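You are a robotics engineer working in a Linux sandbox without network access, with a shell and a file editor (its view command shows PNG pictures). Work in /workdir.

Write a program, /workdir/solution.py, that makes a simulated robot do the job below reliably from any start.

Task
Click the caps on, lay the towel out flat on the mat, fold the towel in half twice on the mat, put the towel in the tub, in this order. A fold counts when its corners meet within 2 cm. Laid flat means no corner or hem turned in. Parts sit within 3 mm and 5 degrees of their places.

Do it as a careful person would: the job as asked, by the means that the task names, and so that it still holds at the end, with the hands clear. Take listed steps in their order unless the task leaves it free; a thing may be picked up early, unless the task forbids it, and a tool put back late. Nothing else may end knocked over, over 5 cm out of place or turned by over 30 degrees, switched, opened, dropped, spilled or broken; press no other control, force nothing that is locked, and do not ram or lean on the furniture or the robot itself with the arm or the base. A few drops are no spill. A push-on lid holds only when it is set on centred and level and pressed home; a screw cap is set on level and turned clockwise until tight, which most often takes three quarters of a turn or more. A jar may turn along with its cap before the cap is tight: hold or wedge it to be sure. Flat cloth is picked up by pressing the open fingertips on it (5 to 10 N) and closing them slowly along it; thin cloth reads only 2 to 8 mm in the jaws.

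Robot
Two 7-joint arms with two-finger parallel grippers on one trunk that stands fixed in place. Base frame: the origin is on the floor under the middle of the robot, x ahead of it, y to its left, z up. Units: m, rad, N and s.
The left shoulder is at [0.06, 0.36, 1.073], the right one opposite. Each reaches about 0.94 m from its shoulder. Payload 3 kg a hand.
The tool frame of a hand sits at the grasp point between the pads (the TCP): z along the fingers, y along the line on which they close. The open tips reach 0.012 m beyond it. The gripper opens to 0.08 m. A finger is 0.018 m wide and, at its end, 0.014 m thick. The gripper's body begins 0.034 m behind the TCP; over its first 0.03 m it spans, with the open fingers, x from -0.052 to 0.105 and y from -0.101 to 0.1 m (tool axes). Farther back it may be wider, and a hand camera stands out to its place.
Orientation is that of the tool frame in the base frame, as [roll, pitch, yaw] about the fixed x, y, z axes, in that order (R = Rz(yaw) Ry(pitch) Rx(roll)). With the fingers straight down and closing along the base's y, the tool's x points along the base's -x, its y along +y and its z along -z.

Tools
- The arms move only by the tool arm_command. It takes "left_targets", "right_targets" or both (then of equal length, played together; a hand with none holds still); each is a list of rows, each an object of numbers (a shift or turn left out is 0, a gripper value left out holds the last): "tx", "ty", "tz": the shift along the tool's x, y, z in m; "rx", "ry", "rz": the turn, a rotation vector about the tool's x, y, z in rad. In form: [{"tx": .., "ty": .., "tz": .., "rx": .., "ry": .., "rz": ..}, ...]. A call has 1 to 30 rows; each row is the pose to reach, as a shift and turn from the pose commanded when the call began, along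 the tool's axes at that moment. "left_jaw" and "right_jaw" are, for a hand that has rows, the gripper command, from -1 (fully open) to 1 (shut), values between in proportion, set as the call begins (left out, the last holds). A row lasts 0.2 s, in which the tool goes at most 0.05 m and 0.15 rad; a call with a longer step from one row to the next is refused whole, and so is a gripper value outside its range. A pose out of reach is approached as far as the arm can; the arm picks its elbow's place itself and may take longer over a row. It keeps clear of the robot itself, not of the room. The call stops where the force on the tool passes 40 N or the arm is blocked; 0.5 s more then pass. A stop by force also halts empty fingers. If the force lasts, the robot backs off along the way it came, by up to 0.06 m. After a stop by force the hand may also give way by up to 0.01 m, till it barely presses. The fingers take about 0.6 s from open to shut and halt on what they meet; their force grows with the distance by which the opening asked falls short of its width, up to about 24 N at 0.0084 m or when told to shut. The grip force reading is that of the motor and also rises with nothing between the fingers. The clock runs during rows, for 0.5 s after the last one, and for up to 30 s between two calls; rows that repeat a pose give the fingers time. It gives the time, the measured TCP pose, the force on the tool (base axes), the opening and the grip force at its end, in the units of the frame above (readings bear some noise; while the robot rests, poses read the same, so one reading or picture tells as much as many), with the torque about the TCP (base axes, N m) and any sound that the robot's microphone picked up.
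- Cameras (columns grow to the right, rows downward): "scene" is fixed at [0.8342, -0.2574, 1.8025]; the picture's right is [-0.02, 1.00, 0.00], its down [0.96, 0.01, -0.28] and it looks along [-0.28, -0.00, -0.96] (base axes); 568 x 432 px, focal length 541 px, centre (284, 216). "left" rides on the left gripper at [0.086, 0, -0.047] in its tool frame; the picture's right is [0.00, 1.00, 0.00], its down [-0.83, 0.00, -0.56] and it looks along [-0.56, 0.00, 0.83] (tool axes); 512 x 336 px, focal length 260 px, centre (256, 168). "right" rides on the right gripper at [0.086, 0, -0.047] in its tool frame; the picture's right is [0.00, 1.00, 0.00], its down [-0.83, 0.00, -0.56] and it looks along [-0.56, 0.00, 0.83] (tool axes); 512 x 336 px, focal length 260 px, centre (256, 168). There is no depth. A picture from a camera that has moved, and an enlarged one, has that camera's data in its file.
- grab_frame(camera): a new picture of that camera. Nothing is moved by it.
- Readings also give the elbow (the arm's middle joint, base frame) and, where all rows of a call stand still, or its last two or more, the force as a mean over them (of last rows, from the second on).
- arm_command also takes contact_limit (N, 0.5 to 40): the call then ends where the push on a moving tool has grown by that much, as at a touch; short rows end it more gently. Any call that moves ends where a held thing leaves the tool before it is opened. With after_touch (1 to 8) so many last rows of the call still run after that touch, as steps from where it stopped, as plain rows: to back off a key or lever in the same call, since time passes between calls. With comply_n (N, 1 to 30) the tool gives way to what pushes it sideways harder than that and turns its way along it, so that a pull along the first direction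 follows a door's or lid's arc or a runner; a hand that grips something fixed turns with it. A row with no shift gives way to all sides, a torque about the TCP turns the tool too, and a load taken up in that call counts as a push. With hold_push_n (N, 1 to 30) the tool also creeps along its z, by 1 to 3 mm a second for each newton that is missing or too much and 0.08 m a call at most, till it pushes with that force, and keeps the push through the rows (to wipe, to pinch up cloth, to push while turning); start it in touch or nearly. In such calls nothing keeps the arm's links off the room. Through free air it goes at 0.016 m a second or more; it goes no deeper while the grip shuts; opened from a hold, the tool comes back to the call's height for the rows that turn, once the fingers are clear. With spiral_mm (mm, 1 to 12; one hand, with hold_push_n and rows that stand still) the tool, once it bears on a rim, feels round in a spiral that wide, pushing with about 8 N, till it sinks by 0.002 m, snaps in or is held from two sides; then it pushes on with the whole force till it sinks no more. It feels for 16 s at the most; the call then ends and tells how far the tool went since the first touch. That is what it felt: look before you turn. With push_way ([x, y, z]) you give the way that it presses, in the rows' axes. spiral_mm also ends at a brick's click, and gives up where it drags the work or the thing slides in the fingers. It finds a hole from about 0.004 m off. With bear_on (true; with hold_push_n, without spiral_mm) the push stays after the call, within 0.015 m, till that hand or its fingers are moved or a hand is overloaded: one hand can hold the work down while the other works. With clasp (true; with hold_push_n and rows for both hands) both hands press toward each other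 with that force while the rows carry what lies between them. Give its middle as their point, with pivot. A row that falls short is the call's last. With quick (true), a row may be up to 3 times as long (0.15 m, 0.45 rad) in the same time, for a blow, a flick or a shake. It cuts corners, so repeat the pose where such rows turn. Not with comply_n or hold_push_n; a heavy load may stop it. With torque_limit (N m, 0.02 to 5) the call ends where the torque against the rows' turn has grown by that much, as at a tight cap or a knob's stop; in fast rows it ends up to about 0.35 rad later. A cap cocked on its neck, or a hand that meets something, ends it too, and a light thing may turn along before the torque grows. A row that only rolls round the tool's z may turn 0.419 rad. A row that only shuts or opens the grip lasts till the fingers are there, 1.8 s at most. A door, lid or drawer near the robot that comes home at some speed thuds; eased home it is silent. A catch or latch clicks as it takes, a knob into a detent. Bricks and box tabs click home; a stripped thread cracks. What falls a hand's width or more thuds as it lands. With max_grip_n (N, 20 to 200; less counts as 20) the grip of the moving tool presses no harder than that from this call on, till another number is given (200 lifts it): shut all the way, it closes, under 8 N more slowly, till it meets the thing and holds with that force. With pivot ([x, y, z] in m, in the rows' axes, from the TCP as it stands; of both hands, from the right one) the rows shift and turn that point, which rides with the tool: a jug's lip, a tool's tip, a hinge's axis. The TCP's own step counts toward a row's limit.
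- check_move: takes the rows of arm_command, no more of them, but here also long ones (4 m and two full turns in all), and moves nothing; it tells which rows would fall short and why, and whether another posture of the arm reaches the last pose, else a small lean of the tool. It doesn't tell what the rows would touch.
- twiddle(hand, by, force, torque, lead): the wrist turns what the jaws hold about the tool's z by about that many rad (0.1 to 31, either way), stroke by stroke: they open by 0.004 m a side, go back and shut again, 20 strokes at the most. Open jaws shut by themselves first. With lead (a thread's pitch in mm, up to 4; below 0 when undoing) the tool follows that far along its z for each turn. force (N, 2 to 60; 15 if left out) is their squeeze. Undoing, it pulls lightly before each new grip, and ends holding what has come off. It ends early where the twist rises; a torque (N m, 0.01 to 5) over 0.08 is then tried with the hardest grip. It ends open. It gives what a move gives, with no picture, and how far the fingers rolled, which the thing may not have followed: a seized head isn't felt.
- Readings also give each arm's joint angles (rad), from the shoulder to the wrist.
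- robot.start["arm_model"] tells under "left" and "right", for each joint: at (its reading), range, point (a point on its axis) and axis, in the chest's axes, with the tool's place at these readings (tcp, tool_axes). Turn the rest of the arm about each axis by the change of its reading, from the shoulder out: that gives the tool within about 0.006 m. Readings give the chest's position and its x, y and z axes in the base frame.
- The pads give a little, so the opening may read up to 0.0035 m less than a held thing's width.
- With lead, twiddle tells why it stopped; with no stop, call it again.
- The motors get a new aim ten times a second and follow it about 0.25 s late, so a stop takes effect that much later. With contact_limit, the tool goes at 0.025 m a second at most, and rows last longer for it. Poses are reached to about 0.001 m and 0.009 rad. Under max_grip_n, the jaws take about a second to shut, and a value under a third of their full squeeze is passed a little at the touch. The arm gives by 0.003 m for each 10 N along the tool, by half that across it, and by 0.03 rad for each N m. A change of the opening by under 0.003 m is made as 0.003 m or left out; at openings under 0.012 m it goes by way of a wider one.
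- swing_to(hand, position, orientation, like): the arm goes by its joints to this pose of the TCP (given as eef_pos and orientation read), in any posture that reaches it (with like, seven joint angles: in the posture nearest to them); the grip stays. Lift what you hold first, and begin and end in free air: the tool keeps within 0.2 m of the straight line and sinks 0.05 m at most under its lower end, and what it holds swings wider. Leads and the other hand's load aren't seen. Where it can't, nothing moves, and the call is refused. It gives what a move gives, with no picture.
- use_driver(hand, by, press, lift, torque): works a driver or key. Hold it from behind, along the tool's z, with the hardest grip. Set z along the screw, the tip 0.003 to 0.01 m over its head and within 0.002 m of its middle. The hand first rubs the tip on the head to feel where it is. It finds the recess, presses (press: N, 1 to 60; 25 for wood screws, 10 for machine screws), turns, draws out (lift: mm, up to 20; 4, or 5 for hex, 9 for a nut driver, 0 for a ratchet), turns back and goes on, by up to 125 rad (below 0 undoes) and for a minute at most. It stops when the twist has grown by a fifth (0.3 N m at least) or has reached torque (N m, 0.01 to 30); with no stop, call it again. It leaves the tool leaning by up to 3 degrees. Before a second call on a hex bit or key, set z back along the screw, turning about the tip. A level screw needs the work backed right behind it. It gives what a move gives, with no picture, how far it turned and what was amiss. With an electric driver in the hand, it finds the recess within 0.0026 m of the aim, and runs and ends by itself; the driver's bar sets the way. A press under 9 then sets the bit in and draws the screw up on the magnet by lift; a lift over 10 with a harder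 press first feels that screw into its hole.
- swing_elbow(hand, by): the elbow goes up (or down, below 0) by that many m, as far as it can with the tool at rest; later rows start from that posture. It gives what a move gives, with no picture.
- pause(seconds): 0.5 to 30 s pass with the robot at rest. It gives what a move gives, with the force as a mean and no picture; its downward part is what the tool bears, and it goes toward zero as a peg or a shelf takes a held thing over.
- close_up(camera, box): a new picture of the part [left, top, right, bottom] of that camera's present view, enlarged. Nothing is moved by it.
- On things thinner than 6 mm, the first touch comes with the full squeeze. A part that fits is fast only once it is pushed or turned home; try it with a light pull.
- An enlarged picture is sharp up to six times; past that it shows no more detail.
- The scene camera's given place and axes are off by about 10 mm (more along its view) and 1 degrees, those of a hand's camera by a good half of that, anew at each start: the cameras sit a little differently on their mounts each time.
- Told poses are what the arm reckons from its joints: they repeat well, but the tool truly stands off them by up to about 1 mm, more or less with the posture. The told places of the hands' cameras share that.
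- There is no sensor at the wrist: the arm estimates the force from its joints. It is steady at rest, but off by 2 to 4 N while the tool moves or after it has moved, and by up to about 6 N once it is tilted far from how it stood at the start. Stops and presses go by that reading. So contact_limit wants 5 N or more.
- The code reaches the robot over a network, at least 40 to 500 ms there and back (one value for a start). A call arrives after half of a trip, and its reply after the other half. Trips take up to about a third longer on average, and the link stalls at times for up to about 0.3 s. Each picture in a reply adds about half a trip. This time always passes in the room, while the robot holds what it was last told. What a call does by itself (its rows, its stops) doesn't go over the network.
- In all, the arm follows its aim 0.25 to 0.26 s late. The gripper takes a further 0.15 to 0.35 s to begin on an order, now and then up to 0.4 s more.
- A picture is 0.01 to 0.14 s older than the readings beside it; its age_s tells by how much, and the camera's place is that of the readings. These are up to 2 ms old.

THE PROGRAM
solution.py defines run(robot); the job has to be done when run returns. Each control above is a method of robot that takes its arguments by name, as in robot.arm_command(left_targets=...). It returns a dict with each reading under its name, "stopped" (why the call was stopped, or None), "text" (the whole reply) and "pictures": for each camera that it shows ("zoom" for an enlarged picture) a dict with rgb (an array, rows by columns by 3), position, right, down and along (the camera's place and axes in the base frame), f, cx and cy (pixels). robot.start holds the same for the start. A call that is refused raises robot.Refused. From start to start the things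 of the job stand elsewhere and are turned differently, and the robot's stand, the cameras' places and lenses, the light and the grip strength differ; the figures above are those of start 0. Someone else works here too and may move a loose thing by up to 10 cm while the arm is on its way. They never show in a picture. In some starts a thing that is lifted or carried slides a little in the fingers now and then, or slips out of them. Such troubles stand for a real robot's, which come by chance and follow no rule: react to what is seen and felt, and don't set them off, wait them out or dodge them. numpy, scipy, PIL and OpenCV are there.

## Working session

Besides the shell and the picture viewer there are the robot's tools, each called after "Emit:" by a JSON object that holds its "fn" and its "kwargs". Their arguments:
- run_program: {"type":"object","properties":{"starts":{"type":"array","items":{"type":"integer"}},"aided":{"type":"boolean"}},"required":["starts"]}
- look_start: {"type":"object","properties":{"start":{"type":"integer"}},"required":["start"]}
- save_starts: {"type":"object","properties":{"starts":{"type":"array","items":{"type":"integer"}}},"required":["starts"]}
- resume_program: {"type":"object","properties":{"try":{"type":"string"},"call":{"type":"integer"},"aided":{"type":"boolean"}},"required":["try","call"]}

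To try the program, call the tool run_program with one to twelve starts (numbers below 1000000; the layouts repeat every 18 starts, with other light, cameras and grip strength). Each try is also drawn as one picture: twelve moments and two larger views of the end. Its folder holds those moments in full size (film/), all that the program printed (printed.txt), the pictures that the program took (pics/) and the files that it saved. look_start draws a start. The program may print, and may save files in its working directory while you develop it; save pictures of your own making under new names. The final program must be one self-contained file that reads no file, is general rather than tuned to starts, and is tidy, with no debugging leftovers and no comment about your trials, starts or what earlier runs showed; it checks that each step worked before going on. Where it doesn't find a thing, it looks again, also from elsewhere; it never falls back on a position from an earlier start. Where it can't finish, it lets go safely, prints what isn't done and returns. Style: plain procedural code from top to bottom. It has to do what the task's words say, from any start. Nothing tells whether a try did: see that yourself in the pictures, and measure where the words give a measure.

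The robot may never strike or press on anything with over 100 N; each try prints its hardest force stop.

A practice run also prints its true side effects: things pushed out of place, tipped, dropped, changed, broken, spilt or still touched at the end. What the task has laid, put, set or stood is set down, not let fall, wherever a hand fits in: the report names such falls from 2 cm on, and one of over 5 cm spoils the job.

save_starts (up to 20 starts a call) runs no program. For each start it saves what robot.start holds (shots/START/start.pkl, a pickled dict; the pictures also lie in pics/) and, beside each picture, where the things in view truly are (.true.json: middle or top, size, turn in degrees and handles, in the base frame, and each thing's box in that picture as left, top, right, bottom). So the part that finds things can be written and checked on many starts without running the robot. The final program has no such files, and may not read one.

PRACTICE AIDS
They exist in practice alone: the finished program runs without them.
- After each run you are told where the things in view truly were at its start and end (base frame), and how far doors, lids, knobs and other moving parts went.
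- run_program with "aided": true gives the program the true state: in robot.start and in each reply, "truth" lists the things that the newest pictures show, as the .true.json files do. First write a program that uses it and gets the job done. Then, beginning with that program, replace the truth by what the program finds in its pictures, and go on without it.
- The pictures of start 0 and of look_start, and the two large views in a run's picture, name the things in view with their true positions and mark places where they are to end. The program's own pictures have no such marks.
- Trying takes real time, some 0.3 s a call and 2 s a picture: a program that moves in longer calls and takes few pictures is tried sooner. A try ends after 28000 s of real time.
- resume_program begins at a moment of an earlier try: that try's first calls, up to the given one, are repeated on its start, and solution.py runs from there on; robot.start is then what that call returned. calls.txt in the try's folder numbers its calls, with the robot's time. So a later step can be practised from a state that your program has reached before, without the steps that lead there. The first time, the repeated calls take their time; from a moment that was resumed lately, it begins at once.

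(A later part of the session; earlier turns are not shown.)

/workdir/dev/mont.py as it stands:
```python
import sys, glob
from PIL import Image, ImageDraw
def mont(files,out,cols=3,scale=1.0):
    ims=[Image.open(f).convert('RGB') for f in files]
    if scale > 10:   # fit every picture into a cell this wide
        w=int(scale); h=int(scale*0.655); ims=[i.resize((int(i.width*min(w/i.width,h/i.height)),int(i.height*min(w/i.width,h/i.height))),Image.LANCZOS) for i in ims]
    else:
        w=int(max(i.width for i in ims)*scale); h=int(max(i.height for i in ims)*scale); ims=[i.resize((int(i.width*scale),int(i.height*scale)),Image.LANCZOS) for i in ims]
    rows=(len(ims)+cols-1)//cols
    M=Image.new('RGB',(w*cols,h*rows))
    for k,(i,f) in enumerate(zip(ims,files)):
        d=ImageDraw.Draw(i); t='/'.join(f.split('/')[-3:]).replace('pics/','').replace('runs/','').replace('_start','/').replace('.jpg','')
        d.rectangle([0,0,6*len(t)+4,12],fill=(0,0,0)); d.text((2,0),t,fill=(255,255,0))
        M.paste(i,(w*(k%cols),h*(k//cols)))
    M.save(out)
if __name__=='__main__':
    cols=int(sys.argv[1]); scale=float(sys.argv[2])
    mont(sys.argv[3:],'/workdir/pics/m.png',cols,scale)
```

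Emit:
{"fn": "run_program", "kwargs": {"starts": [3,7,9,15,21,25,27,39,43,45], "aided": true}}

```text
start 3: the program ran to its end; ended at 250 s after 144 calls; force stops 2, the hardest at 40 N; side effects: shop towel is still touched; picture: runs/088_start3/film.png
truly, at the start (base frame, m): glue manifold middle [0.585, -0.419, 0.763], turned -89.0 degrees; yellow port cap middle [0.634, -0.374, 0.749], turned -160.0 degrees; yellow port cap middle [0.489, -0.379, 0.749], turned -36.0 degrees; yellow port cap middle [0.386, -0.386, 0.749], turned 22.0 degrees; yellow port cap middle [0.47, -0.432, 0.749], turned -61.0 degrees; towel middle [0.68, 0.172, 0.756], its own corners [[0.658, 0.177, 0.741], [0.61, 0.128, 0.755], [0.646, 0.152, 0.773], [0.749, 0.232, 0.741]], 28% lying open; mat top [0.54, -0.155, 0.741], turned -90.0 degrees; tub top [0.44, 0.17, 0.744], turned -90.0 degrees; tub middle [0.44, 0.17, 0.765], turned -90.0 degrees
truly, at the end (base frame, m): glue manifold middle [0.585, -0.419, 0.763], turned -89.0 degrees; yellow port cap middle [0.634, -0.374, 0.749], turned -160.0 degrees; yellow port cap middle [0.489, -0.379, 0.749], turned -36.0 degrees; yellow port cap middle [0.47, -0.432, 0.749], turned -61.0 degrees; towel middle [0.528, -0.152, 0.744], its own corners [[0.647, -0.002, 0.742], [0.38, -0.007, 0.742], [0.385, -0.297, 0.744], [0.671, -0.29, 0.742]], 93% lying open; mat top [0.54, -0.155, 0.741], turned -90.0 degrees; tub top [0.44, 0.17, 0.744], turned -90.0 degrees; filter bell middle [0.785, -0.295, 0.777], turned -90.0 degrees; scrap tray middle [0.72, -0.425, 0.755], turned -90.0 degrees; black thumb nut middle [0.815, -0.36, 0.749], turned -90.0 degrees; glue filter base middle [0.795, -0.17, 0.803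], turned -90.0 degrees; new screen middle [0.775, -0.055, 0.765], turned -90.0 degrees; burnt screen middle [0.79, 0.005, 0.765], turned -90.0 degrees; screen retainer middle [0.82, 0.065, 0.745], turned -90.0 degrees; tub middle [0.44, 0.17, 0.765], turned -90.0 degrees

start 7: the program ran to its end; ended at 250 s after 127 calls; force stops 2, the hardest at 40 N; side effects: none; picture: runs/088_start7/film.png
truly, at the start (base frame, m): glue manifold middle [0.682, -0.487, 0.763], turned -94.0 degrees; yellow port cap middle [0.472, -0.45, 0.749], turned -31.0 degrees; yellow port cap middle [0.55, -0.441, 0.749], turned -150.0 degrees; yellow port cap middle [0.617, -0.435, 0.749], turned -75.0 degrees; yellow port cap middle [0.523, -0.486, 0.749], turned 136.0 degrees; towel middle [0.793, 0.158, 0.756], its own corners [[0.77, 0.152, 0.741], [0.761, 0.08, 0.744], [0.744, 0.13, 0.766], [0.835, 0.248, 0.741]], 26% lying open; mat top [0.64, -0.205, 0.741], turned -90.0 degrees; tub top [0.54, 0.12, 0.744], turned -90.0 degrees; tub middle [0.54, 0.12, 0.765], turned -90.0 degrees; scrap tray middle [0.82, -0.475, 0.755], turned -90.0 degrees; test record slip middle [0.475, 0.39, 0.881], its own corners [[0.425, 0.424, 0.88], [0.425, 0.356, 0.881], [0.525, 0.356, 0.88], [0.525, 0.424, 0.88]], 100% lying open
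truly, at the end (base frame, m): glue manifold middle [0.682, -0.487, 0.763], turned -94.0 degrees; yellow port cap middle [0.472, -0.45, 0.749], turned -31.0 degrees; yellow port cap middle [0.55, -0.441, 0.749], turned -150.0 degrees; yellow port cap middle [0.617, -0.435, 0.749], turned -75.0 degrees; yellow port cap middle [0.523, -0.486, 0.749], turned 136.0 degrees; towel middle [0.688, 0.005, 0.753], its own corners [[0.688, -0.003, 0.741], [0.79, 0.164, 0.748], [0.696, 0.003, 0.743], [0.567, -0.104, 0.742]], 47% lying open; mat top [0.64, -0.205, 0.741], turned -90.0 degrees; tub top [0.54, 0.12, 0.744], turned -90.0 degrees; tub middle [0.54, 0.12, 0.765], turned -90.0 degrees; burnt screen middle [0.89, -0.045, 0.765], turned -90.0 degrees; new screen middle [0.875, -0.105, 0.765], turned -90.0 degrees; screen retainer middle [0.92, 0.015, 0.745], turned -90.0 degrees

start 9: the program ran to its end; ended at 251 s after 124 calls; force stops 2, the hardest at 40 N; side effects: shop towel is still touched; picture: runs/088_start9/film.png
truly, at the start (base frame, m): glue manifold middle [0.58, -0.519, 0.763], turned -151.0 degrees; yellow port cap middle [0.47, -0.557, 0.749], turned -110.0 degrees; yellow port cap middle [0.372, -0.393, 0.749], turned 66.0 degrees; yellow port cap middle [0.572, -0.432, 0.749], turned -64.0 degrees; yellow port cap middle [0.418, -0.428, 0.749], turned 24.0 degrees; towel middle [0.69, 0.085, 0.755], its own corners [[0.668, 0.085, 0.741], [0.657, 0.012, 0.749], [0.654, 0.031, 0.752], [0.738, 0.179, 0.741]], 27% lying open; mat top [0.59, -0.205, 0.741], turned -90.0 degrees; tub top [0.49, 0.12, 0.744], turned -90.0 degrees; tub middle [0.49, 0.12, 0.765], turned -90.0 degrees; test record slip middle [0.425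, 0.39, 0.881], its own corners [[0.375, 0.424, 0.88], [0.375, 0.356, 0.881], [0.475, 0.356, 0.88], [0.475, 0.424, 0.88]], 100% lying open; rubber stamp middle [0.54, 0.405, 0.918], turned -90.0 degrees; test record slip middle [0.429, 0.462, 0.881], its own corners [[0.379, 0.496, 0.88], [0.379, 0.428, 0.88], [0.479, 0.428, 0.88], [0.479, 0.496, 0.88]], 100% lying open
truly, at the end (base frame, m): glue manifold middle [0.58, -0.519, 0.763], turned -151.0 degrees; yellow port cap middle [0.372, -0.393, 0.749], turned 66.0 degrees; towel middle [0.554, -0.195, 0.742], its own corners [[0.696, -0.054, 0.742], [0.403, -0.047, 0.743], [0.415, -0.341, 0.743], [0.701, -0.344, 0.742]], 98% lying open; mat top [0.59, -0.205, 0.741], turned -90.0 degrees; tub top [0.49, 0.12, 0.744], turned -90.0 degrees; filter bell middle [0.835, -0.345, 0.777], turned -90.0 degrees; scrap tray middle [0.77, -0.475, 0.755], turned -90.0 degrees; glue filter base middle [0.845, -0.22, 0.803], turned -90.0 degrees; tub middle [0.49, 0.12, 0.765], turned -90.0 degrees; black thumb nut middle [0.865, -0.41, 0.749], turned -90.0 degrees; new screen middle [0.825, -0.105, 0.765], turned -90.0 degrees; burnt screen middle [0.84, -0.045, 0.765], turned -90.0 degrees; leaflet middle [1.029, -0.205, 0.873], turned -90.0 degrees; screen retainer middle [0.87, 0.015, 0.745], turned -90.0 degrees

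start 15: the program ran to its end; ended at 251 s after 125 calls; force stops 0; side effects: shop towel is still touched; picture: runs/088_start15/film.png
truly, at the start (base frame, m): glue manifold middle [0.549, -0.657, 0.763], turned 98.0 degrees; yellow port cap middle [0.64, -0.639, 0.749], turned -30.0 degrees; yellow port cap middle [0.411, -0.626, 0.749], turned -138.0 degrees; yellow port cap middle [0.359, -0.708, 0.749], turned -63.0 degrees; yellow port cap middle [0.471, -0.627, 0.749], turned 5.0 degrees; towel middle [0.711, -0.031, 0.755], its own corners [[0.69, -0.037, 0.741], [0.692, -0.111, 0.743], [0.672, -0.082, 0.761], [0.751, 0.063, 0.741]], 28% lying open; mat top [0.54, -0.355, 0.741], turned -90.0 degrees; tub top [0.44, -0.03, 0.744], turned -90.0 degrees; rubber stamp middle [0.49, 0.255, 0.918], turned -90.0 degrees; tub middle [0.44, -0.03, 0.765], turned -90.0 degrees; test record slip middle [0.375, 0.24, 0.881], its own corners [[0.325, 0.274, 0.88], [0.325, 0.206, 0.881], [0.425, 0.206, 0.88], [0.425, 0.274, 0.88]], 100% lying open; stem guide block middle [0.59, 0.335, 0.895], turned -96.0 degrees; scrap tray middle [0.72, -0.625, 0.755], turned -90.0 degrees; filter bell middle [0.785, -0.495, 0.777], turned -90.0 degrees; burnt screen middle [0.79, -0.195, 0.765], turned -90.0 degrees; screen retainer middle [0.82, -0.135, 0.745], turned -90.0 degrees
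truly, at the end (base frame, m): glue manifold middle [0.549, -0.657, 0.763], turned 98.0 degrees; yellow port cap middle [0.64, -0.639, 0.749], turned -30.0 degrees; yellow port cap middle [0.411, -0.626, 0.749], turned -138.0 degrees; yellow port cap middle [0.359, -0.708, 0.749], turned -63.0 degrees; yellow port cap middle [0.471, -0.627, 0.749], turned 5.0 degrees; towel middle [0.631, -0.254, 0.748], its own corners [[0.506, -0.289, 0.742], [0.682, -0.415, 0.743], [0.538, -0.27, 0.746], [0.669, -0.081, 0.742]], 47% lying open; mat top [0.54, -0.355, 0.741], turned -90.0 degrees; tub top [0.44, -0.03, 0.744], turned -90.0 degrees; glue filter base middle [0.795, -0.37, 0.803], turned -90.0 degrees; filter bell middle [0.785, -0.495, 0.777], turned -90.0 degrees; new screen middle [0.775, -0.255, 0.765], turned -90.0 degrees; test record slip middle [0.375, 0.24, 0.881], its own corners [[0.325, 0.274, 0.88], [0.325, 0.206, 0.881], [0.425, 0.206, 0.88], [0.425, 0.274, 0.88]], 100% lying open; rubber stamp middle [0.49, 0.255, 0.918], turned -90.0 degrees; black thumb nut middle [0.815, -0.56, 0.749], turned -90.0 degrees; burnt screen middle [0.79, -0.195, 0.765], turned -90.0 degrees; test record slip middle [0.379, 0.312, 0.881], its own corners [[0.329, 0.346, 0.88], [0.329, 0.278, 0.88], [0.429, 0.278, 0.88], [0.429, 0.346, 0.88]], 100% lying open

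start 21: the program ran to its end; ended at 252 s after 148 calls; force stops 1, the hardest at 40 N; side effects: shop towel is still touched; picture: runs/088_start21/film.png
truly, at the start (base frame, m): glue manifold middle [0.585, -0.419, 0.763], turned -89.0 degrees; yellow port cap middle [0.634, -0.374, 0.749], turned -160.0 degrees; yellow port cap middle [0.488, -0.379, 0.749], turned -36.0 degrees; yellow port cap middle [0.386, -0.386, 0.749], turned 22.0 degrees; yellow port cap middle [0.47, -0.433, 0.749], turned -61.0 degrees; towel middle [0.68, 0.172, 0.756], its own corners [[0.658, 0.177, 0.741], [0.61, 0.127, 0.755], [0.646, 0.152, 0.773], [0.749, 0.232, 0.741]], 28% lying open; mat top [0.54, -0.155, 0.741], turned -90.0 degrees; tub top [0.44, 0.17, 0.744], turned -90.0 degrees; tub middle [0.44, 0.17, 0.765], turned -90.0 degrees; scrap tray middle [0.72, -0.425, 0.755], turned -90.0 degrees; filter bell middle [0.785, -0.295, 0.777], turned -90.0 degrees; black thumb nut middle [0.815, -0.36, 0.749], turned -90.0 degrees; burnt screen middle [0.79, 0.005, 0.765], turned -90.0 degrees; new screen middle [0.775, -0.055, 0.765], turned -90.0 degrees; screen retainer middle [0.82, 0.065, 0.745], turned -90.0 degrees; glue filter base middle [0.795, -0.17, 0.803], turned -90.0 degrees
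truly, at the end (base frame, m): glue manifold middle [0.585, -0.419, 0.763], turned -89.0 degrees; yellow port cap middle [0.634, -0.374, 0.749], turned -160.0 degrees; yellow port cap middle [0.488, -0.379, 0.749], turned -36.0 degrees; yellow port cap middle [0.386, -0.386, 0.749], turned 22.0 degrees; yellow port cap middle [0.47, -0.433, 0.749], turned -61.0 degrees; towel middle [0.523, -0.156, 0.744], its own corners [[0.652, -0.018, 0.742], [0.388, -0.003, 0.742], [0.372, -0.3, 0.746], [0.644, -0.283, 0.742]], 95% lying open; mat top [0.54, -0.155, 0.741], turned -90.0 degrees; tub top [0.44, 0.17, 0.744], turned -90.0 degrees; new screen middle [0.775, -0.055, 0.765], turned -90.0 degrees; burnt screen middle [0.79, 0.005, 0.765], turned -90.0 degrees; glue filter base middle [0.795, -0.17, 0.803], turned -90.0 degrees; screen retainer middle [0.82, 0.065, 0.745], turned -90.0 degrees; tub middle [0.44, 0.17, 0.765], turned -90.0 degrees; filter bell middle [0.785, -0.295, 0.777], turned -90.0 degrees; leaflet middle [0.979, -0.155, 0.873], turned -90.0 degrees; black thumb nut middle [0.815, -0.36, 0.749], turned -90.0 degrees

start 25: the program ran to its end; ended at 250 s after 143 calls; force stops 1, the hardest at 40 N; side effects: none; picture: runs/088_start25/film.png
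truly, at the start (base frame, m): glue manifold middle [0.682, -0.487, 0.763], turned -94.0 degrees; yellow port cap middle [0.472, -0.45, 0.749], turned -31.0 degrees; yellow port cap middle [0.55, -0.441, 0.749], turned -150.0 degrees; yellow port cap middle [0.617, -0.435, 0.749], turned -75.0 degrees; yellow port cap middle [0.523, -0.486, 0.749], turned 136.0 degrees; towel middle [0.793, 0.158, 0.756], its own corners [[0.77, 0.153, 0.741], [0.761, 0.08, 0.744], [0.744, 0.13, 0.766], [0.835, 0.248, 0.741]], 26% lying open; mat top [0.64, -0.205, 0.741], turned -90.0 degrees; tub top [0.54, 0.12, 0.744], turned -90.0 degrees; tub middle [0.54, 0.12, 0.765], turned -90.0 degrees; new screen middle [0.875, -0.105, 0.765], turned -90.0 degrees; burnt screen middle [0.89, -0.045, 0.765], turned -90.0 degrees; screen retainer middle [0.92, 0.015, 0.745], turned -90.0 degrees; glue filter base middle [0.895, -0.22, 0.803], turned -90.0 degrees
truly, at the end (base frame, m): glue manifold middle [0.682, -0.487, 0.763], turned -94.0 degrees; yellow port cap middle [0.472, -0.45, 0.749], turned -31.0 degrees; yellow port cap middle [0.55, -0.441, 0.749], turned -150.0 degrees; yellow port cap middle [0.617, -0.435, 0.749], turned -75.0 degrees; yellow port cap middle [0.523, -0.486, 0.749], turned 136.0 degrees; towel middle [0.612, -0.197, 0.744], its own corners [[0.473, -0.342, 0.75], [0.49, -0.064, 0.742], [0.722, -0.07, 0.742], [0.751, -0.324, 0.76]], 88% lying open; mat top [0.64, -0.205, 0.741], turned -90.0 degrees; tub top [0.54, 0.12, 0.744], turned -90.0 degrees; new screen middle [0.875, -0.105, 0.765], turned -90.0 degrees; burnt screen middle [0.89, -0.045, 0.765], turned -90.0 degrees; glue filter base middle [0.895, -0.22, 0.803], turned -90.0 degrees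; screen retainer middle [0.92, 0.015, 0.745], turned -90.0 degrees; tub middle [0.54, 0.12, 0.765], turned -90.0 degrees; filter bell middle [0.885, -0.345, 0.777], turned -90.0 degrees; black thumb nut middle [0.915, -0.41, 0.749], turned -90.0 degrees; scrap tray middle [0.82, -0.475, 0.755], turned -90.0 degrees

start 27: the program ran to its end; ended at 253 s after 144 calls; force stops 3, the hardest at 40 N; side effects: shop towel is still touched; picture: runs/088_start27/film.png
truly, at the start (base frame, m): glue manifold middle [0.58, -0.519, 0.763], turned -151.0 degrees; yellow port cap middle [0.47, -0.557, 0.749], turned -110.0 degrees; yellow port cap middle [0.372, -0.393, 0.749], turned 66.0 degrees; yellow port cap middle [0.572, -0.432, 0.749], turned -64.0 degrees; yellow port cap middle [0.418, -0.428, 0.749], turned 24.0 degrees; towel middle [0.69, 0.085, 0.755], its own corners [[0.668, 0.085, 0.741], [0.657, 0.012, 0.749], [0.654, 0.031, 0.752], [0.738, 0.179, 0.741]], 27% lying open; mat top [0.59, -0.205, 0.741], turned -90.0 degrees; tub top [0.49, 0.12, 0.744], turned -90.0 degrees; tub middle [0.49, 0.12, 0.765], turned -90.0 degrees; test record slip middle [0.425, 0.39, 0.881], its own corners [[0.375, 0.424, 0.88], [0.375, 0.356, 0.881], [0.475, 0.356, 0.88], [0.475, 0.424, 0.88]], 100% lying open; new screen middle [0.825, -0.105, 0.765], turned -90.0 degrees; burnt screen middle [0.84, -0.045, 0.765], turned -90.0 degrees
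truly, at the end (base frame, m): glue manifold middle [0.58, -0.519, 0.763], turned -151.0 degrees; yellow port cap middle [0.47, -0.557, 0.749], turned -110.0 degrees; yellow port cap middle [0.372, -0.393, 0.749], turned 66.0 degrees; yellow port cap middle [0.572, -0.432, 0.749], turned -64.0 degrees; towel middle [0.592, -0.199, 0.934], its own corners [[0.591, -0.325, 1.07], [0.576, -0.328, 0.796], [0.528, -0.115, 0.826], [0.59, -0.081, 1.055]], 18% lying open; tub top [0.49, 0.12, 0.744], turned -90.0 degrees; filter bell middle [0.835, -0.345, 0.777], turned -90.0 degrees; new screen middle [0.825, -0.105, 0.765], turned -90.0 degrees; tub middle [0.49, 0.12, 0.765], turned -90.0 degrees; burnt screen middle [0.84, -0.045, 0.765], turned -90.0 degrees; scrap tray middle [0.77, -0.475, 0.755], turned -90.0 degrees; glue filter base middle [0.845, -0.22, 0.803], turned -90.0 degrees; black thumb nut middle [0.865, -0.41, 0.749], turned -90.0 degrees; screen retainer middle [0.87, 0.015, 0.745], turned -90.0 degrees

start 39: the program ran to its end; ended at 250 s after 145 calls; force stops 2, the hardest at 40 N; side effects: none; picture: runs/088_start39/film.png
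truly, at the start (base frame, m): glue manifold middle [0.585, -0.419, 0.763], turned -89.0 degrees; yellow port cap middle [0.634, -0.374, 0.749], turned -160.0 degrees; yellow port cap middle [0.488, -0.379, 0.749], turned -36.0 degrees; yellow port cap middle [0.386, -0.386, 0.749], turned 22.0 degrees; yellow port cap middle [0.47, -0.433, 0.749], turned -61.0 degrees; towel middle [0.68, 0.172, 0.756], its own corners [[0.658, 0.177, 0.741], [0.61, 0.127, 0.755], [0.646, 0.152, 0.773], [0.749, 0.232, 0.741]], 28% lying open; mat top [0.54, -0.155, 0.741], turned -90.0 degrees; tub top [0.44, 0.17, 0.744], turned -90.0 degrees; scrap tray middle [0.72, -0.425, 0.755], turned -90.0 degrees; tub middle [0.44, 0.17, 0.765], turned -90.0 degrees; filter bell middle [0.785, -0.295, 0.777], turned -90.0 degrees; black thumb nut middle [0.815, -0.36, 0.749], turned -90.0 degrees; glue filter base middle [0.795, -0.17, 0.803], turned -90.0 degrees; test record slip middle [0.375, 0.44, 0.881], its own corners [[0.325, 0.474, 0.88], [0.325, 0.406, 0.881], [0.425, 0.406, 0.88], [0.425, 0.474, 0.88]], 100% lying open; rubber stamp middle [0.49, 0.455, 0.918], turned -90.0 degrees
truly, at the end (base frame, m): glue manifold middle [0.585, -0.419, 0.763], turned -89.0 degrees; yellow port cap middle [0.634, -0.374, 0.749], turned -160.0 degrees; yellow port cap middle [0.488, -0.379, 0.749], turned -36.0 degrees; towel middle [0.526, -0.164, 0.742], its own corners [[0.672, -0.02, 0.742], [0.38, -0.015, 0.742], [0.377, -0.304, 0.748], [0.669, -0.313, 0.742]], 100% lying open; mat top [0.54, -0.155, 0.741], turned -90.0 degrees; tub top [0.44, 0.17, 0.744], turned -90.0 degrees; tub middle [0.44, 0.17, 0.765], turned -90.0 degrees; scrap tray middle [0.72, -0.425, 0.755],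 turned -90.0 degrees; filter bell middle [0.785, -0.295, 0.777], turned -90.0 degrees; new screen middle [0.775, -0.055, 0.765], turned -90.0 degrees; burnt screen middle [0.79, 0.005, 0.765], turned -90.0 degrees; glue filter base middle [0.795, -0.17, 0.803], turned -90.0 degrees; black thumb nut middle [0.815, -0.36, 0.749], turned -90.0 degrees; screen retainer middle [0.82, 0.065, 0.745], turned -90.0 degrees
truly, parts that move: bronze bush slides from 0 (shut) to 10 (open) mm: 0 at the start, 0 to 0 on the way, 0 at the end

start 43: the program ran to its end; ended at 251 s after 140 calls; force stops 1, the hardest at 40 N; side effects: none; picture: runs/088_start43/film.png
truly, at the start (base frame, m): glue manifold middle [0.682, -0.487, 0.763], turned -94.0 degrees; yellow port cap middle [0.472, -0.45, 0.749], turned -31.0 degrees; yellow port cap middle [0.55, -0.441, 0.749], turned -150.0 degrees; yellow port cap middle [0.617, -0.435, 0.749], turned -75.0 degrees; yellow port cap middle [0.523, -0.486, 0.749], turned 136.0 degrees; towel middle [0.793, 0.158, 0.756], its own corners [[0.77, 0.153, 0.741], [0.761, 0.08, 0.744], [0.744, 0.13, 0.766], [0.835, 0.248, 0.741]], 26% lying open; mat top [0.64, -0.205, 0.741], turned -90.0 degrees; tub top [0.54, 0.12, 0.744], turned -90.0 degrees; tub middle [0.54, 0.12, 0.765], turned -90.0 degrees; burnt screen middle [0.89, -0.045, 0.765], turned -90.0 degrees; new screen middle [0.875, -0.105, 0.765], turned -90.0 degrees; rubber stamp middle [0.59, 0.405, 0.918], turned -90.0 degrees; screen retainer middle [0.92, 0.015, 0.745], turned -90.0 degrees; glue filter base middle [0.895, -0.22, 0.803], turned -90.0 degrees
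truly, at the end (base frame, m): glue manifold middle [0.682, -0.487, 0.763], turned -94.0 degrees; yellow port cap middle [0.472, -0.45, 0.749], turned -31.0 degrees; yellow port cap middle [0.55, -0.441, 0.749], turned -150.0 degrees; yellow port cap middle [0.617, -0.435, 0.749], turned -75.0 degrees; yellow port cap middle [0.523, -0.486, 0.749], turned 136.0 degrees; towel middle [0.603, -0.185, 0.742], its own corners [[0.744, -0.043, 0.742], [0.454, -0.041, 0.741], [0.461, -0.332, 0.742], [0.748, -0.331, 0.742]], 98% lying open; mat top [0.64, -0.205, 0.741], turned -90.0 degrees; tub top [0.54, 0.12, 0.744], turned -90.0 degrees; rubber stamp middle [0.59, 0.405, 0.918], turned -90.0 degrees; tub middle [0.54, 0.12, 0.765], turned -90.0 degrees

start 45: the program ran to its end; ended at 252 s after 134 calls; force stops 0; side effects: shop towel is still touched; picture: runs/088_start45/film.png
truly, at the start (base frame, m): glue manifold middle [0.58, -0.519, 0.763], turned -151.0 degrees; yellow port cap middle [0.47, -0.557, 0.749], turned -110.0 degrees; yellow port cap middle [0.372, -0.393, 0.749], turned 66.0 degrees; yellow port cap middle [0.572, -0.432, 0.749], turned -64.0 degrees; yellow port cap middle [0.418, -0.428, 0.749], turned 24.0 degrees; towel middle [0.69, 0.085, 0.755], its own corners [[0.668, 0.085, 0.741], [0.657, 0.012, 0.749], [0.654, 0.031, 0.752], [0.738, 0.179, 0.741]], 27% lying open; mat top [0.59, -0.205, 0.741], turned -90.0 degrees; tub top [0.49, 0.12, 0.744], turned -90.0 degrees; tub middle [0.49, 0.12, 0.765], turned -90.0 degrees; scrap tray middle [0.77, -0.475, 0.755], turned -90.0 degrees; rubber stamp middle [0.54, 0.405, 0.918], turned -90.0 degrees; test record slip middle [0.425, 0.39, 0.881], its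 own corners [[0.375, 0.424, 0.88], [0.375, 0.356, 0.881], [0.475, 0.356, 0.88], [0.475, 0.424, 0.88]], 100% lying open; burnt screen middle [0.84, -0.045, 0.765], turned -90.0 degrees; new screen middle [0.825, -0.105, 0.765], turned -90.0 degrees; filter bell middle [0.835, -0.345, 0.777], turned -90.0 degrees; screen retainer middle [0.87, 0.015, 0.745], turned -90.0 degrees
truly, at the end (base frame, m): glue manifold middle [0.58, -0.519, 0.763], turned -151.0 degrees; yellow port cap middle [0.47, -0.557, 0.749], turned -110.0 degrees; yellow port cap middle [0.372, -0.393, 0.749], turned 66.0 degrees; yellow port cap middle [0.572, -0.432, 0.749], turned -64.0 degrees; yellow port cap middle [0.418, -0.428, 0.749], turned 24.0 degrees; towel middle [0.563, -0.217, 0.747], its own corners [[0.425, -0.065, 0.757], [0.699, -0.096, 0.751], [0.688, -0.38, 0.742], [0.431, -0.34, 0.769]], 86% lying open; mat top [0.59, -0.205, 0.741], turned -90.0 degrees; tub top [0.49, 0.12, 0.744], turned -90.0 degrees; tub middle [0.49, 0.12, 0.765], turned -90.0 degrees; scrap tray middle [0.77, -0.475, 0.755], turned -90.0 degrees; new screen middle [0.825, -0.105, 0.765], turned -90.0 degrees; filter bell middle [0.835, -0.345, 0.777], turned -90.0 degrees; burnt screen middle [0.84, -0.045, 0.765], turned -90.0 degrees; glue filter base middle [0.845, -0.22, 0.803], turned -90.0 degrees; black thumb nut middle [0.865, -0.41, 0.749], turned -90.0 degrees; screen retainer middle [0.87, 0.015, 0.745], turned -90.0 degrees
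```

```bash
cd /workdir && python3 dev/brief.py runs/088_start*; for s in 3 7 9 15 21 25 27; do echo == $s; grep -E "flap|tailsq|turnout|unroll|swept|pinch|tail 0" runs/088_start$s/notes.txt | cut -c1-90 | sed 's/^\[[0-9]* //' | tr '\n' '|'; echo; done; ls runs/088_start*/*_{tail,after}.jpg | wc -l
```

```text
088_start15 one@21 one@41 U22 None@59 one@80 tips@99 NOSTROKE None@105 cap
088_start21 one@21 one@41 r2.3 aslant@57 hem@77 c.925/t22 U22 c.885/t15 hem@124 c.932/t11 cap
088_start25 one@21 one@41 r2.7 aslant@104 hem@123 c.898/t18 cap
088_start27 one@21 one@41 U9 U9 U8 U12 None@94 one@114 r2.5 aslant@130 cap
088_start3 one@21 one@41 r2.3 aslant@57 hem@78 c.910/t3 c.919/t2 c.949/t20 U20 cap
088_start39 one@21 one@41 r2.5 aslant@56 hem@75 c.951/t5 c.987/t3 c1.01/t3 FLAT@141z2,2,8,2 cap
088_start43 one@21 one@41 r2.4 aslant@56 hem@76 c.942/t15 c.974/t13 c.999/t2 cap
088_start45 one@21 one@47 tips@65 bared@75 None@81 one@100 r2.3 aslant@115 cap
088_start7 one@21 one@41 U24 None@59 one@79 None@85 one@105 U13 None@123 cap
088_start9 one@22 one@42 r2.6 aslant@58 hem@77 c.948/t7 c.960/t8 cap
== 3
29s] pinch R [-16.   1.] 0 lean0.0 l z1.2 F6.4 gap2.3 |71s] pinch X [-1. -2.] 0 lean0.0 l z1.0 F2.6 gap2.2 |88s] flap k3 [-111.   19.    2.] dist 393|88s] tailsq 0.6595 () miss 0.339|88s] tail 0.3912 0.6595 0.4899 0|116s] tail 0.35 0.009977 0.5308 1|131s] pinch X [0. 3.] 0 lean0.0 r z1.5 F-1.7 gap2.0 |245s] unroll 0.02004|
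== 7
27s] pinch R [-3.  4.] 0 lean0.0 l z2.0 F6.3 gap2.6 |76s] pinch X [-1.  2.] 0 lean0.0 l z3.4 F1.2 gap2.3 |94s] flap k3 [-147.   20.    2.] dist 365|94s] tailsq 0.0002084 (0.02495) miss 2.681|94s] unroll 0.02495|113s] flap k3 [-105.   46.    2.] dist 316|113s] tailsq 0.000355 () miss 1.506|113s] tail 0.3212 0.000355 0.4261 3|148s] pinch R [ 5. -4.] 0 lean0.0 l z2.8 F6.6 gap2.9 |166s] flap k1 [-61.  91.   9.] dist 305|166s] tailsq 0.6487 () miss 1.657|166s] tail 0.3024 0.6487 0.3646 0|202s] pinch R [ 1. -4.] 0 lean0.0 l z3.0 F6.2 gap2.2 |220s] flap k3 [-72. 102.   2.] dist 305|220s] tailsq 0.002475 (0.01382) miss 5.892|220s] unroll 0.01382|237s] flap k3 [-73. 101.   2.] dist 307|237s] tailsq 0.4327 () miss 3.358|237s] tail 0.3063 0.4327 0.4017 1|
== 9
25s] pinch R [-3. -3.] 0 lean0.0 l z1.8 F6.4 gap10.9 |98s] pinch X [-4. -3.] 0 lean0.0 l z1.4 F0.9 gap1.9 |115s] flap k3 [-101.   -8.    2.] dist 408|115s] tailsq 0.8955 () miss 0.6963|115s] tail 0.4054 0.8955 0.5918 1|146s] tail 0.3619 2.698e-10 0.552 1|159s] pinch X [-2.  0.] 0 lean0.0 r z1.5 F0.2 gap2.4 |
== 15
30s] pinch R [-8.  0.] 0 lean0.0 l z1.4 F8.5 gap2.7 |76s] pinch X [-3.  3.] 0 lean0.6 l z4.4 F1.3 gap3.5 |96s] flap k3 [-1. 78.  2.] dist 325|96s] tailsq 0.03648 (0.02295) miss 4.556|96s] unroll 0.02295|115s] flap k3 [ -0. 105.   2.] dist 299|115s] tailsq 0.5136 () miss 4.841|115s] tail 0.297 0.5136 0.3644 2|155s] pinch R [10.  2.] 0 lean0.2 l z4.0 F7.7 gap2.7 |173s] flap k1 [82. 44.  2.] dist 337|173s] tailsq 7.509e-11 () miss 20.62|173s] tail 0.3372 7.509e-11 0.3711 1|191s] pinch X [3. 0.] 0 lean0.0 r z1.1 F-0.9 gap1.9 |214s] tail 0.3439 0.0004951 0.408 1|250s] pinch R [-1. -3.] 0 lean0.0 r z3.3 F6.5 gap3.5 |
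== 21
24s] pinch R [3. 1.] 0 lean0.0 l z2.2 F6.4 gap2.6 |64s] pinch X [1. 0.] 0 lean0.1 l z2.7 F-1.3 gap2.3 |81s] flap k3 [-117.   32.    2.] dist 388|81s] tailsq 0.3249 () miss 4.973|81s] tail 0.3868 0.3249 0.5132 1|108s] tail 0.3584 9.752e-05 0.5382 1|120s] pinch X [-1.  4.] 0 lean0.0 r z1.3 F1.0 gap2.5 |151s] unroll 0.02214|187s] pinch X [1. 5.] 0 lean0.0 l z1.8 F-0.2 gap2.0 |198s] pinch X [4. 6.] 0 lean0.4 r z3.8 F-0.9 gap1.8 |
== 25
25s] pinch R [-1.  2.] 0 lean0.0 l z1.4 F8.5 gap2.7 |68s] pinch X [0. 4.] 0 lean0.2 l z3.1 F2.1 gap2.3 |85s] flap k3 [-89. -37.  21.] dist 372|85s] tailsq 0.02117 (0.01019) miss 4.225|85s] turnout 0.01019|95s] swept r z2.8 F3.1 gap79.4 |102s] flap k3 [-95. -44.  18.] dist 381|102s] tailsq 0.4091 (0.008449) miss 4.035|102s] turnout 0.008449|113s] swept r z2.6 F3.3 gap79.8 |120s] flap k3 [-97. -43.  19.] dist 381|120s] tailsq 0.4575 (0.008093) miss 3.913|120s] turnout 0.008093|129s] swept r z2.7 F4.8 gap79.8 |136s] flap k3 [-93. -38.  20.] dist 375|136s] tailsq 0.07727 (0.0119) miss 7.435|136s] turnout 0.0119|147s] swept r z2.6 F4.5 gap79.8 |154s] tail 0.3777 0.0914 0.613 1|184s] tail 0.348 9.984e-07 0.5749 1|199s] pinch X [ 0. -2.] 0 lean0.0 r z1.2 F2.4 gap2.7 |
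== 27
27s] pinch R [ 2. -1.] 0 lean0.0 l z1.5 F5.7 gap2.5 |70s] pinch X [ 6. 11.] 0 lean0.2 l z5.1 F3.5 gap3.2 |88s] flap k3 [-40.  86.   2.] dist 297|88s] tailsq 0.708 (0.00926) miss 2.188|88s] unroll 0.00926|103s] flap k3 [-37.  89.   2.] dist 293|103s] tailsq 0.5327 (0.009048) miss 0.4528|103s] unroll 0.009048|119s] flap k3 [-40.  89.   2.] dist 294|119s] tailsq 0.7707 (0.008174) miss 0.7156|119s] unroll 0.008174|136s] flap k3 [-33.  97.   2.] dist 284|136s] tailsq 0.5357 (0.01267) miss 0.467|136s] unroll 0.01267|152s] tail 0.2841 0.7257 0.3352 1|186s] pinch X [-3. -2.] 0 lean0.1 l z2.3 F1.6 gap2.2 |203s] flap k1 [-138.   42.    3.] dist 393|203s] tailsq 0.7857 () miss 1.338|203s] tail 0.3915 0.7857 0.5359 0|233s] tail 0.3555 0.0004909 0.5381 1|248s] pinch X [-2.  1.] 0 lean0.0 r z1.2 F-0.8 gap2.1 |
31
```

```bash
cd /workdir && python3 dev/mont.py 4 450 $(ls runs/088_start7/*.jpg | grep -E "one|unroll|letgo" | head -6) $(ls runs/088_start15/*.jpg | grep -E "one|unroll|letgo" | head -5) $(ls runs/088_start27/*.jpg | grep -E "one|unroll" | head -3) $(ls runs/088_start25/*.jpg | grep -E "_tail" | head -2)
```

```text
(no output)
```

View /workdir/pics/m.png

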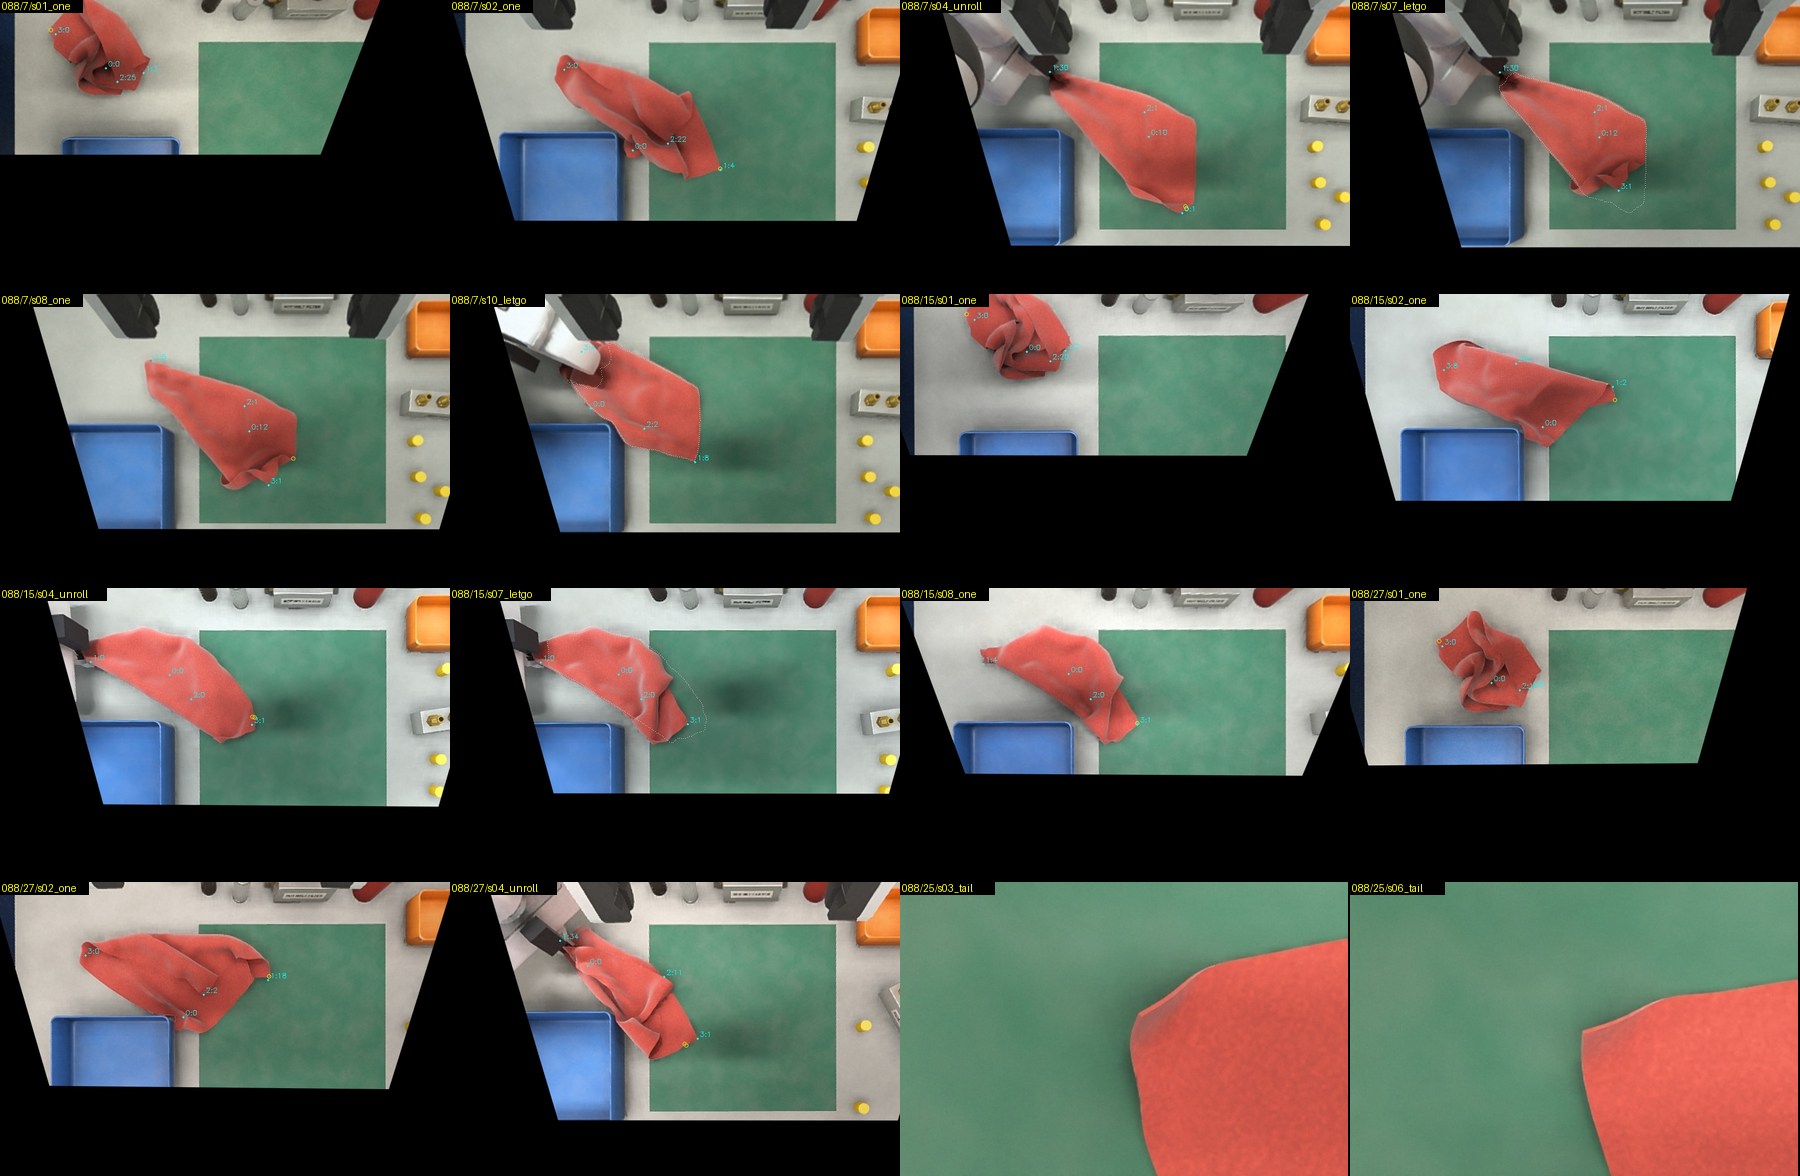

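```bash
cd /workdir && for s in 3 21 25 43 9; do grep -E "SEEN 0.[89]|stroke" runs/088_start$s/notes.txt | cut -c1-130; echo; done; python3 dev/mont.py 4 450 $(ls runs/088_start3/*.jpg | grep -E "flat|unroll") $(ls runs/088_start21/*.jpg | grep -E "flat|unroll|two" | tail -n 3) $(ls runs/088_start25/*.jpg | grep -E "flat|unroll")  $(ls runs/088_start43/*.jpg | grep -E "flat|unroll") $(ls runs/088_start9/*.jpg | grep -E "flat|unroll")
```

```text
[90 168s] SEEN 0.910 [266. 279. 276. 297.] [3. 1. 1. 0.] bow 19.3 off 155
[99 184s] stroke l y-2.3 l0.0 g16 s31 F[2. 0. 3.] r y0.8 l0.0 g16 s7 F[0. 0. 3.]
[114 205s] SEEN 0.919 [270. 281. 276. 300.] [1. 2. 1. 1.] bow 23.7 off 159
[123 222s] stroke l y-0.7 l0.0 g16 s7 F[2. 0. 3.] r y2.2 l0.4 g16 s29 F[ 1. -1. -2.]
[141 245s] SEEN 0.949 [287. 282. 280. 300.] [ 2.  2.  0. 20.] bow 26.0 off 162

[86 151s] SEEN 0.925 [271. 295. 273. 282.] [22.  2.  1.  3.] bow 32.8 off 155
[92 163s] stroke l y-2.1 l0.1 g0 s52 F[4. 6. 7.]
[101 173s] SEEN 0.885 [247. 299. 272. 282.] [ 1.  2.  1. 15.] bow 13.9 off 162
[133 228s] SEEN 0.932 [296. 278. 266. 282.] [ 0.  0.  0. 11.] bow 8.9 off 166
[143 245s] stroke l y-2.4 l0.0 g16 s7 F[ 0.  0. -0.] r y0.8 l0.0 g16 s35 F[ 2. -1. -2.]

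[132 228s] SEEN 0.898 [278. 292. 256. 275.] [ 3. 18.  0.  7.] bow 17.2 off 160
[142 250s] stroke l y-2.3 l0.0 g16 s36 F[-1.  1.  2.] r y0.9 l0.0 g16 s67 F[-1. -1.  2.]

[85 160s] SEEN 0.942 [269. 294. 291. 278.] [ 3.  1.  1. 15.] bow 15.9 off 162
[94 176s] stroke l y-2.6 l0.6 g16 s34 F[-2.  2.  2.] r y0.8 l0.0 g16 s7 F[-1.  2.  8.]
[112 199s] SEEN 0.974 [281. 290. 295. 280.] [ 2.  2.  3. 13.] bow 8.8 off 156
[121 223s] stroke l y-1.0 l0.2 g16 s48 F[ 2. -0.  3.] r y2.4 l0.0 g16 s25 F[ 2. -1.  5.]
[139 248s] SEEN 0.999 [295. 291. 292. 284.] [1. 1. 2. 1.] bow 6.3 off 185

[86 188s] SEEN 0.948 [275. 293. 280. 284.] [0. 3. 1. 7.] bow 7.3 off 158
[96 206s] stroke l y-2.3 l0.0 g16 s32 F[ 0. -0.  0.] r y0.8 l0.0 g16 s7 F[-1. -1.  5.]
[111 226s] SEEN 0.960 [277. 294. 277. 289.] [1. 4. 1. 8.] bow 5.9 off 160
[120 246s] stroke l y-1.0 l0.2 g16 s31 F[ 4. -4.  6.] r y2.4 l0.0 g16 s16 F[ 2. -4.  6.]
```

View /workdir/pics/m.png

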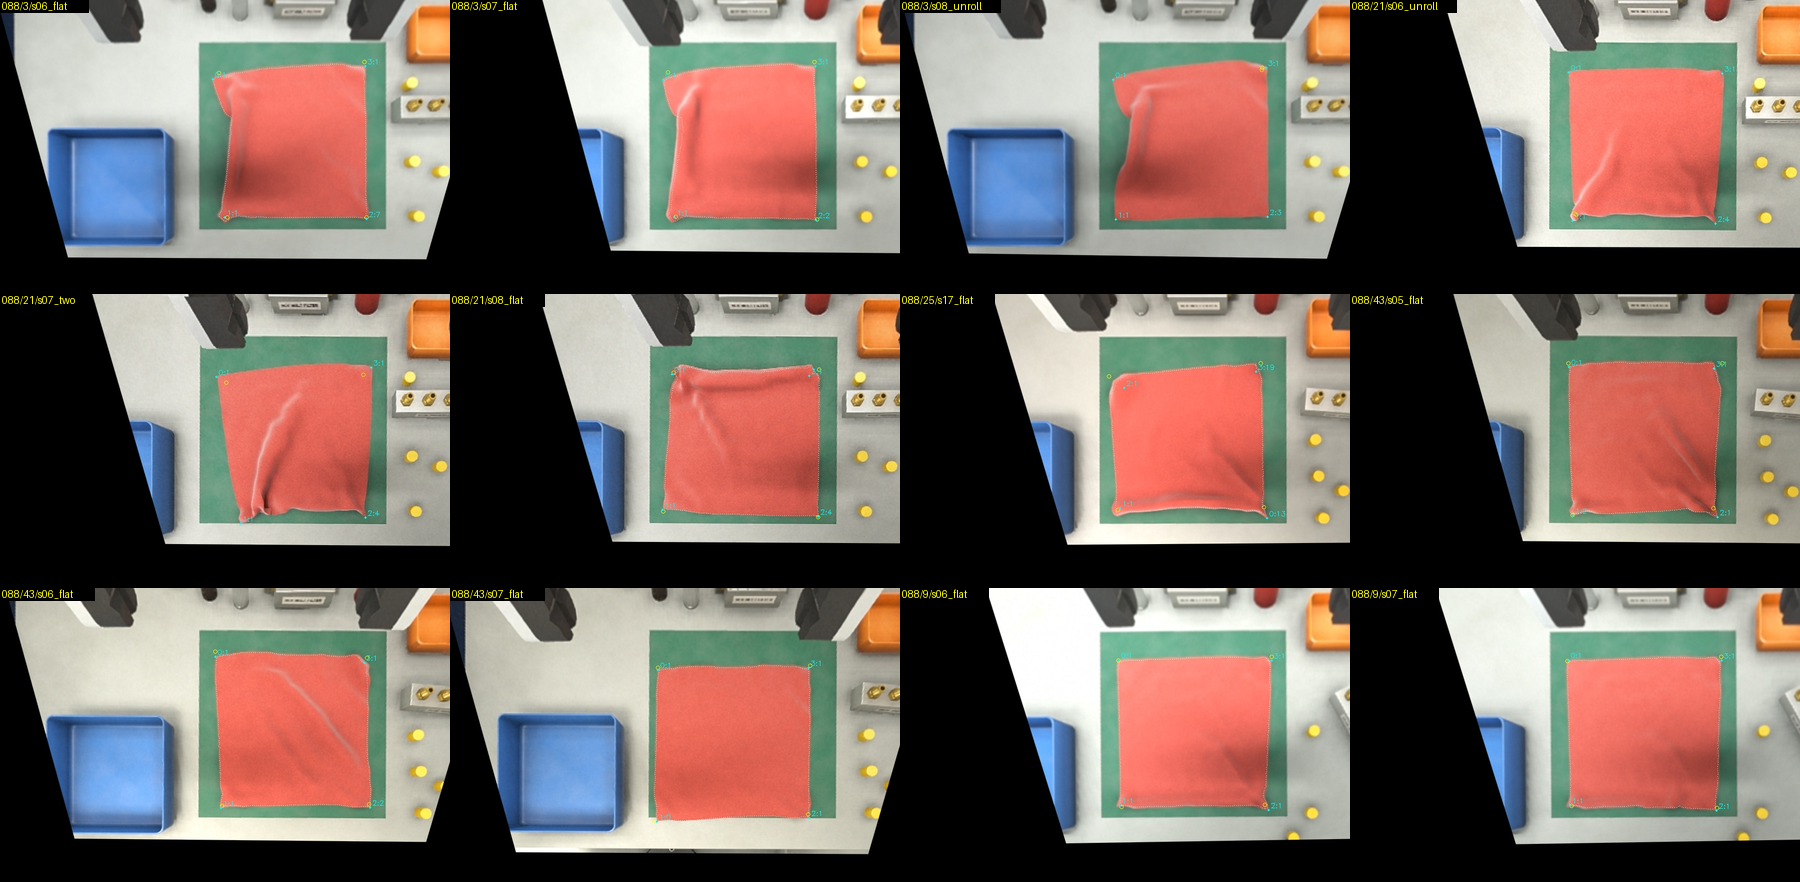

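```bash
cd /workdir && grep -hE "FOLD1 MAX|hems MAX|FOLD2 MAX|TUB MAX|END MAX" runs/086_start{11,13,14,15,17,8}/notes.txt | cut -d' ' -f3- | cut -c1-90 | awk '!/^hems/ || (++k % 2 == 0)'; echo; grep -hE "FOLD2 MAX|TUB MAX" runs/08[0-5]_start*/notes.txt | cut -d' ' -f3- | cut -c1-90
```

```text
FOLD1 MAX298 -152,-147,6 -151,-149,3 -153,148,2 -153,149,3
hems MAX297 -150,-143,5 -151,-149,3 -153,148,2 -151,144,4
FOLD2 MAX14 -145,-32,8 -149,-35,6 -152,-31,6 -151,-21,4
TUB MAX18 -166,259,12 -160,242,8 -168,248,8 -165,259,6
END MAX18 -166,259,12 -160,242,8 -168,248,8 -165,259,6
FOLD1 MAX296 -152,-148,4 -149,-147,2 -151,147,2 -152,148,5
hems MAX294 -149,-144,5 -149,-147,2 -151,147,2 -151,145,4
FOLD2 MAX15 -147,-33,11 -146,-34,7 -149,-27,7 -149,-21,2
FOLD1 MAX296 -152,-150,6 -150,-151,2 -153,145,2 -155,144,2
hems MAX296 -149,-147,5 -150,-151,2 -153,145,2 -153,141,4
FOLD2 MAX14 -151,-33,10 -154,-34,5 -151,-30,4 -153,-21,3
FOLD1 MAX298 -152,-128,5 -150,-123,2 -149,170,2 -150,170,3
hems MAX294 -150,-124,5 -150,-123,3 -148,170,2 -148,166,4
FOLD2 MAX12 -145,-39,11 -145,-38,8 -146,-30,7 -143,-29,4
FOLD1 MAX296 -153,-148,15 -144,-140,2 -150,146,2 -152,148,3
hems MAX293 -151,-147,15 -144,-140,2 -150,146,2 -151,144,4
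FOLD2 MAX13 -148,-34,9 -147,-34,2 -145,-29,2 -149,-22,2
FOLD1 MAX297 -101,-148,6 -98,-146,2 -100,149,2 -102,146,2
hems MAX295 -98,-145,6 -98,-146,2 -100,149,2 -101,142,3
FOLD2 MAX12 -98,-31,10 -104,-33,5 -100,-30,4 -102,-21,3

FOLD2 MAX12 -150,-33,6 -153,-34,4 -152,-29,3 -151,-22,2
TUB MAX28 -151,251,12 -158,247,5 -164,254,5 -168,273,6
FOLD2 MAX19 -145,-24,20 -151,-31,3 -149,-31,2 -152,-19,2
TUB MAX20 -157,248,17 -155,249,6 -161,253,5 -160,264,5
FOLD2 MAX53 -148,-29,13 -142,-50,2 -155,-18,2 -162,0,5
FOLD2 MAX10 -147,-31,11 -149,-35,3 -148,-30,2 -150,-26,2
TUB MAX66 -166,259,10 -100,269,5 -111,277,5 -161,250,7
FOLD2 MAX21 -146,-26,22 -153,-31,19 -150,-29,5 -150,-20,2
TUB MAX20 -157,264,25 -162,256,21 -163,257,9 -162,265,5
FOLD2 MAX17 -101,-33,13 -103,-34,3 -100,-31,2 -100,-19,2
TUB MAX22 -153,244,14 -153,245,5 -157,249,5 -157,264,5
FOLD2 MAX12 -147,-33,6 -155,-34,4 -148,-30,3 -145,-27,2
TUB MAX19 -166,263,5 -156,248,5 -158,255,5 -156,267,5
```

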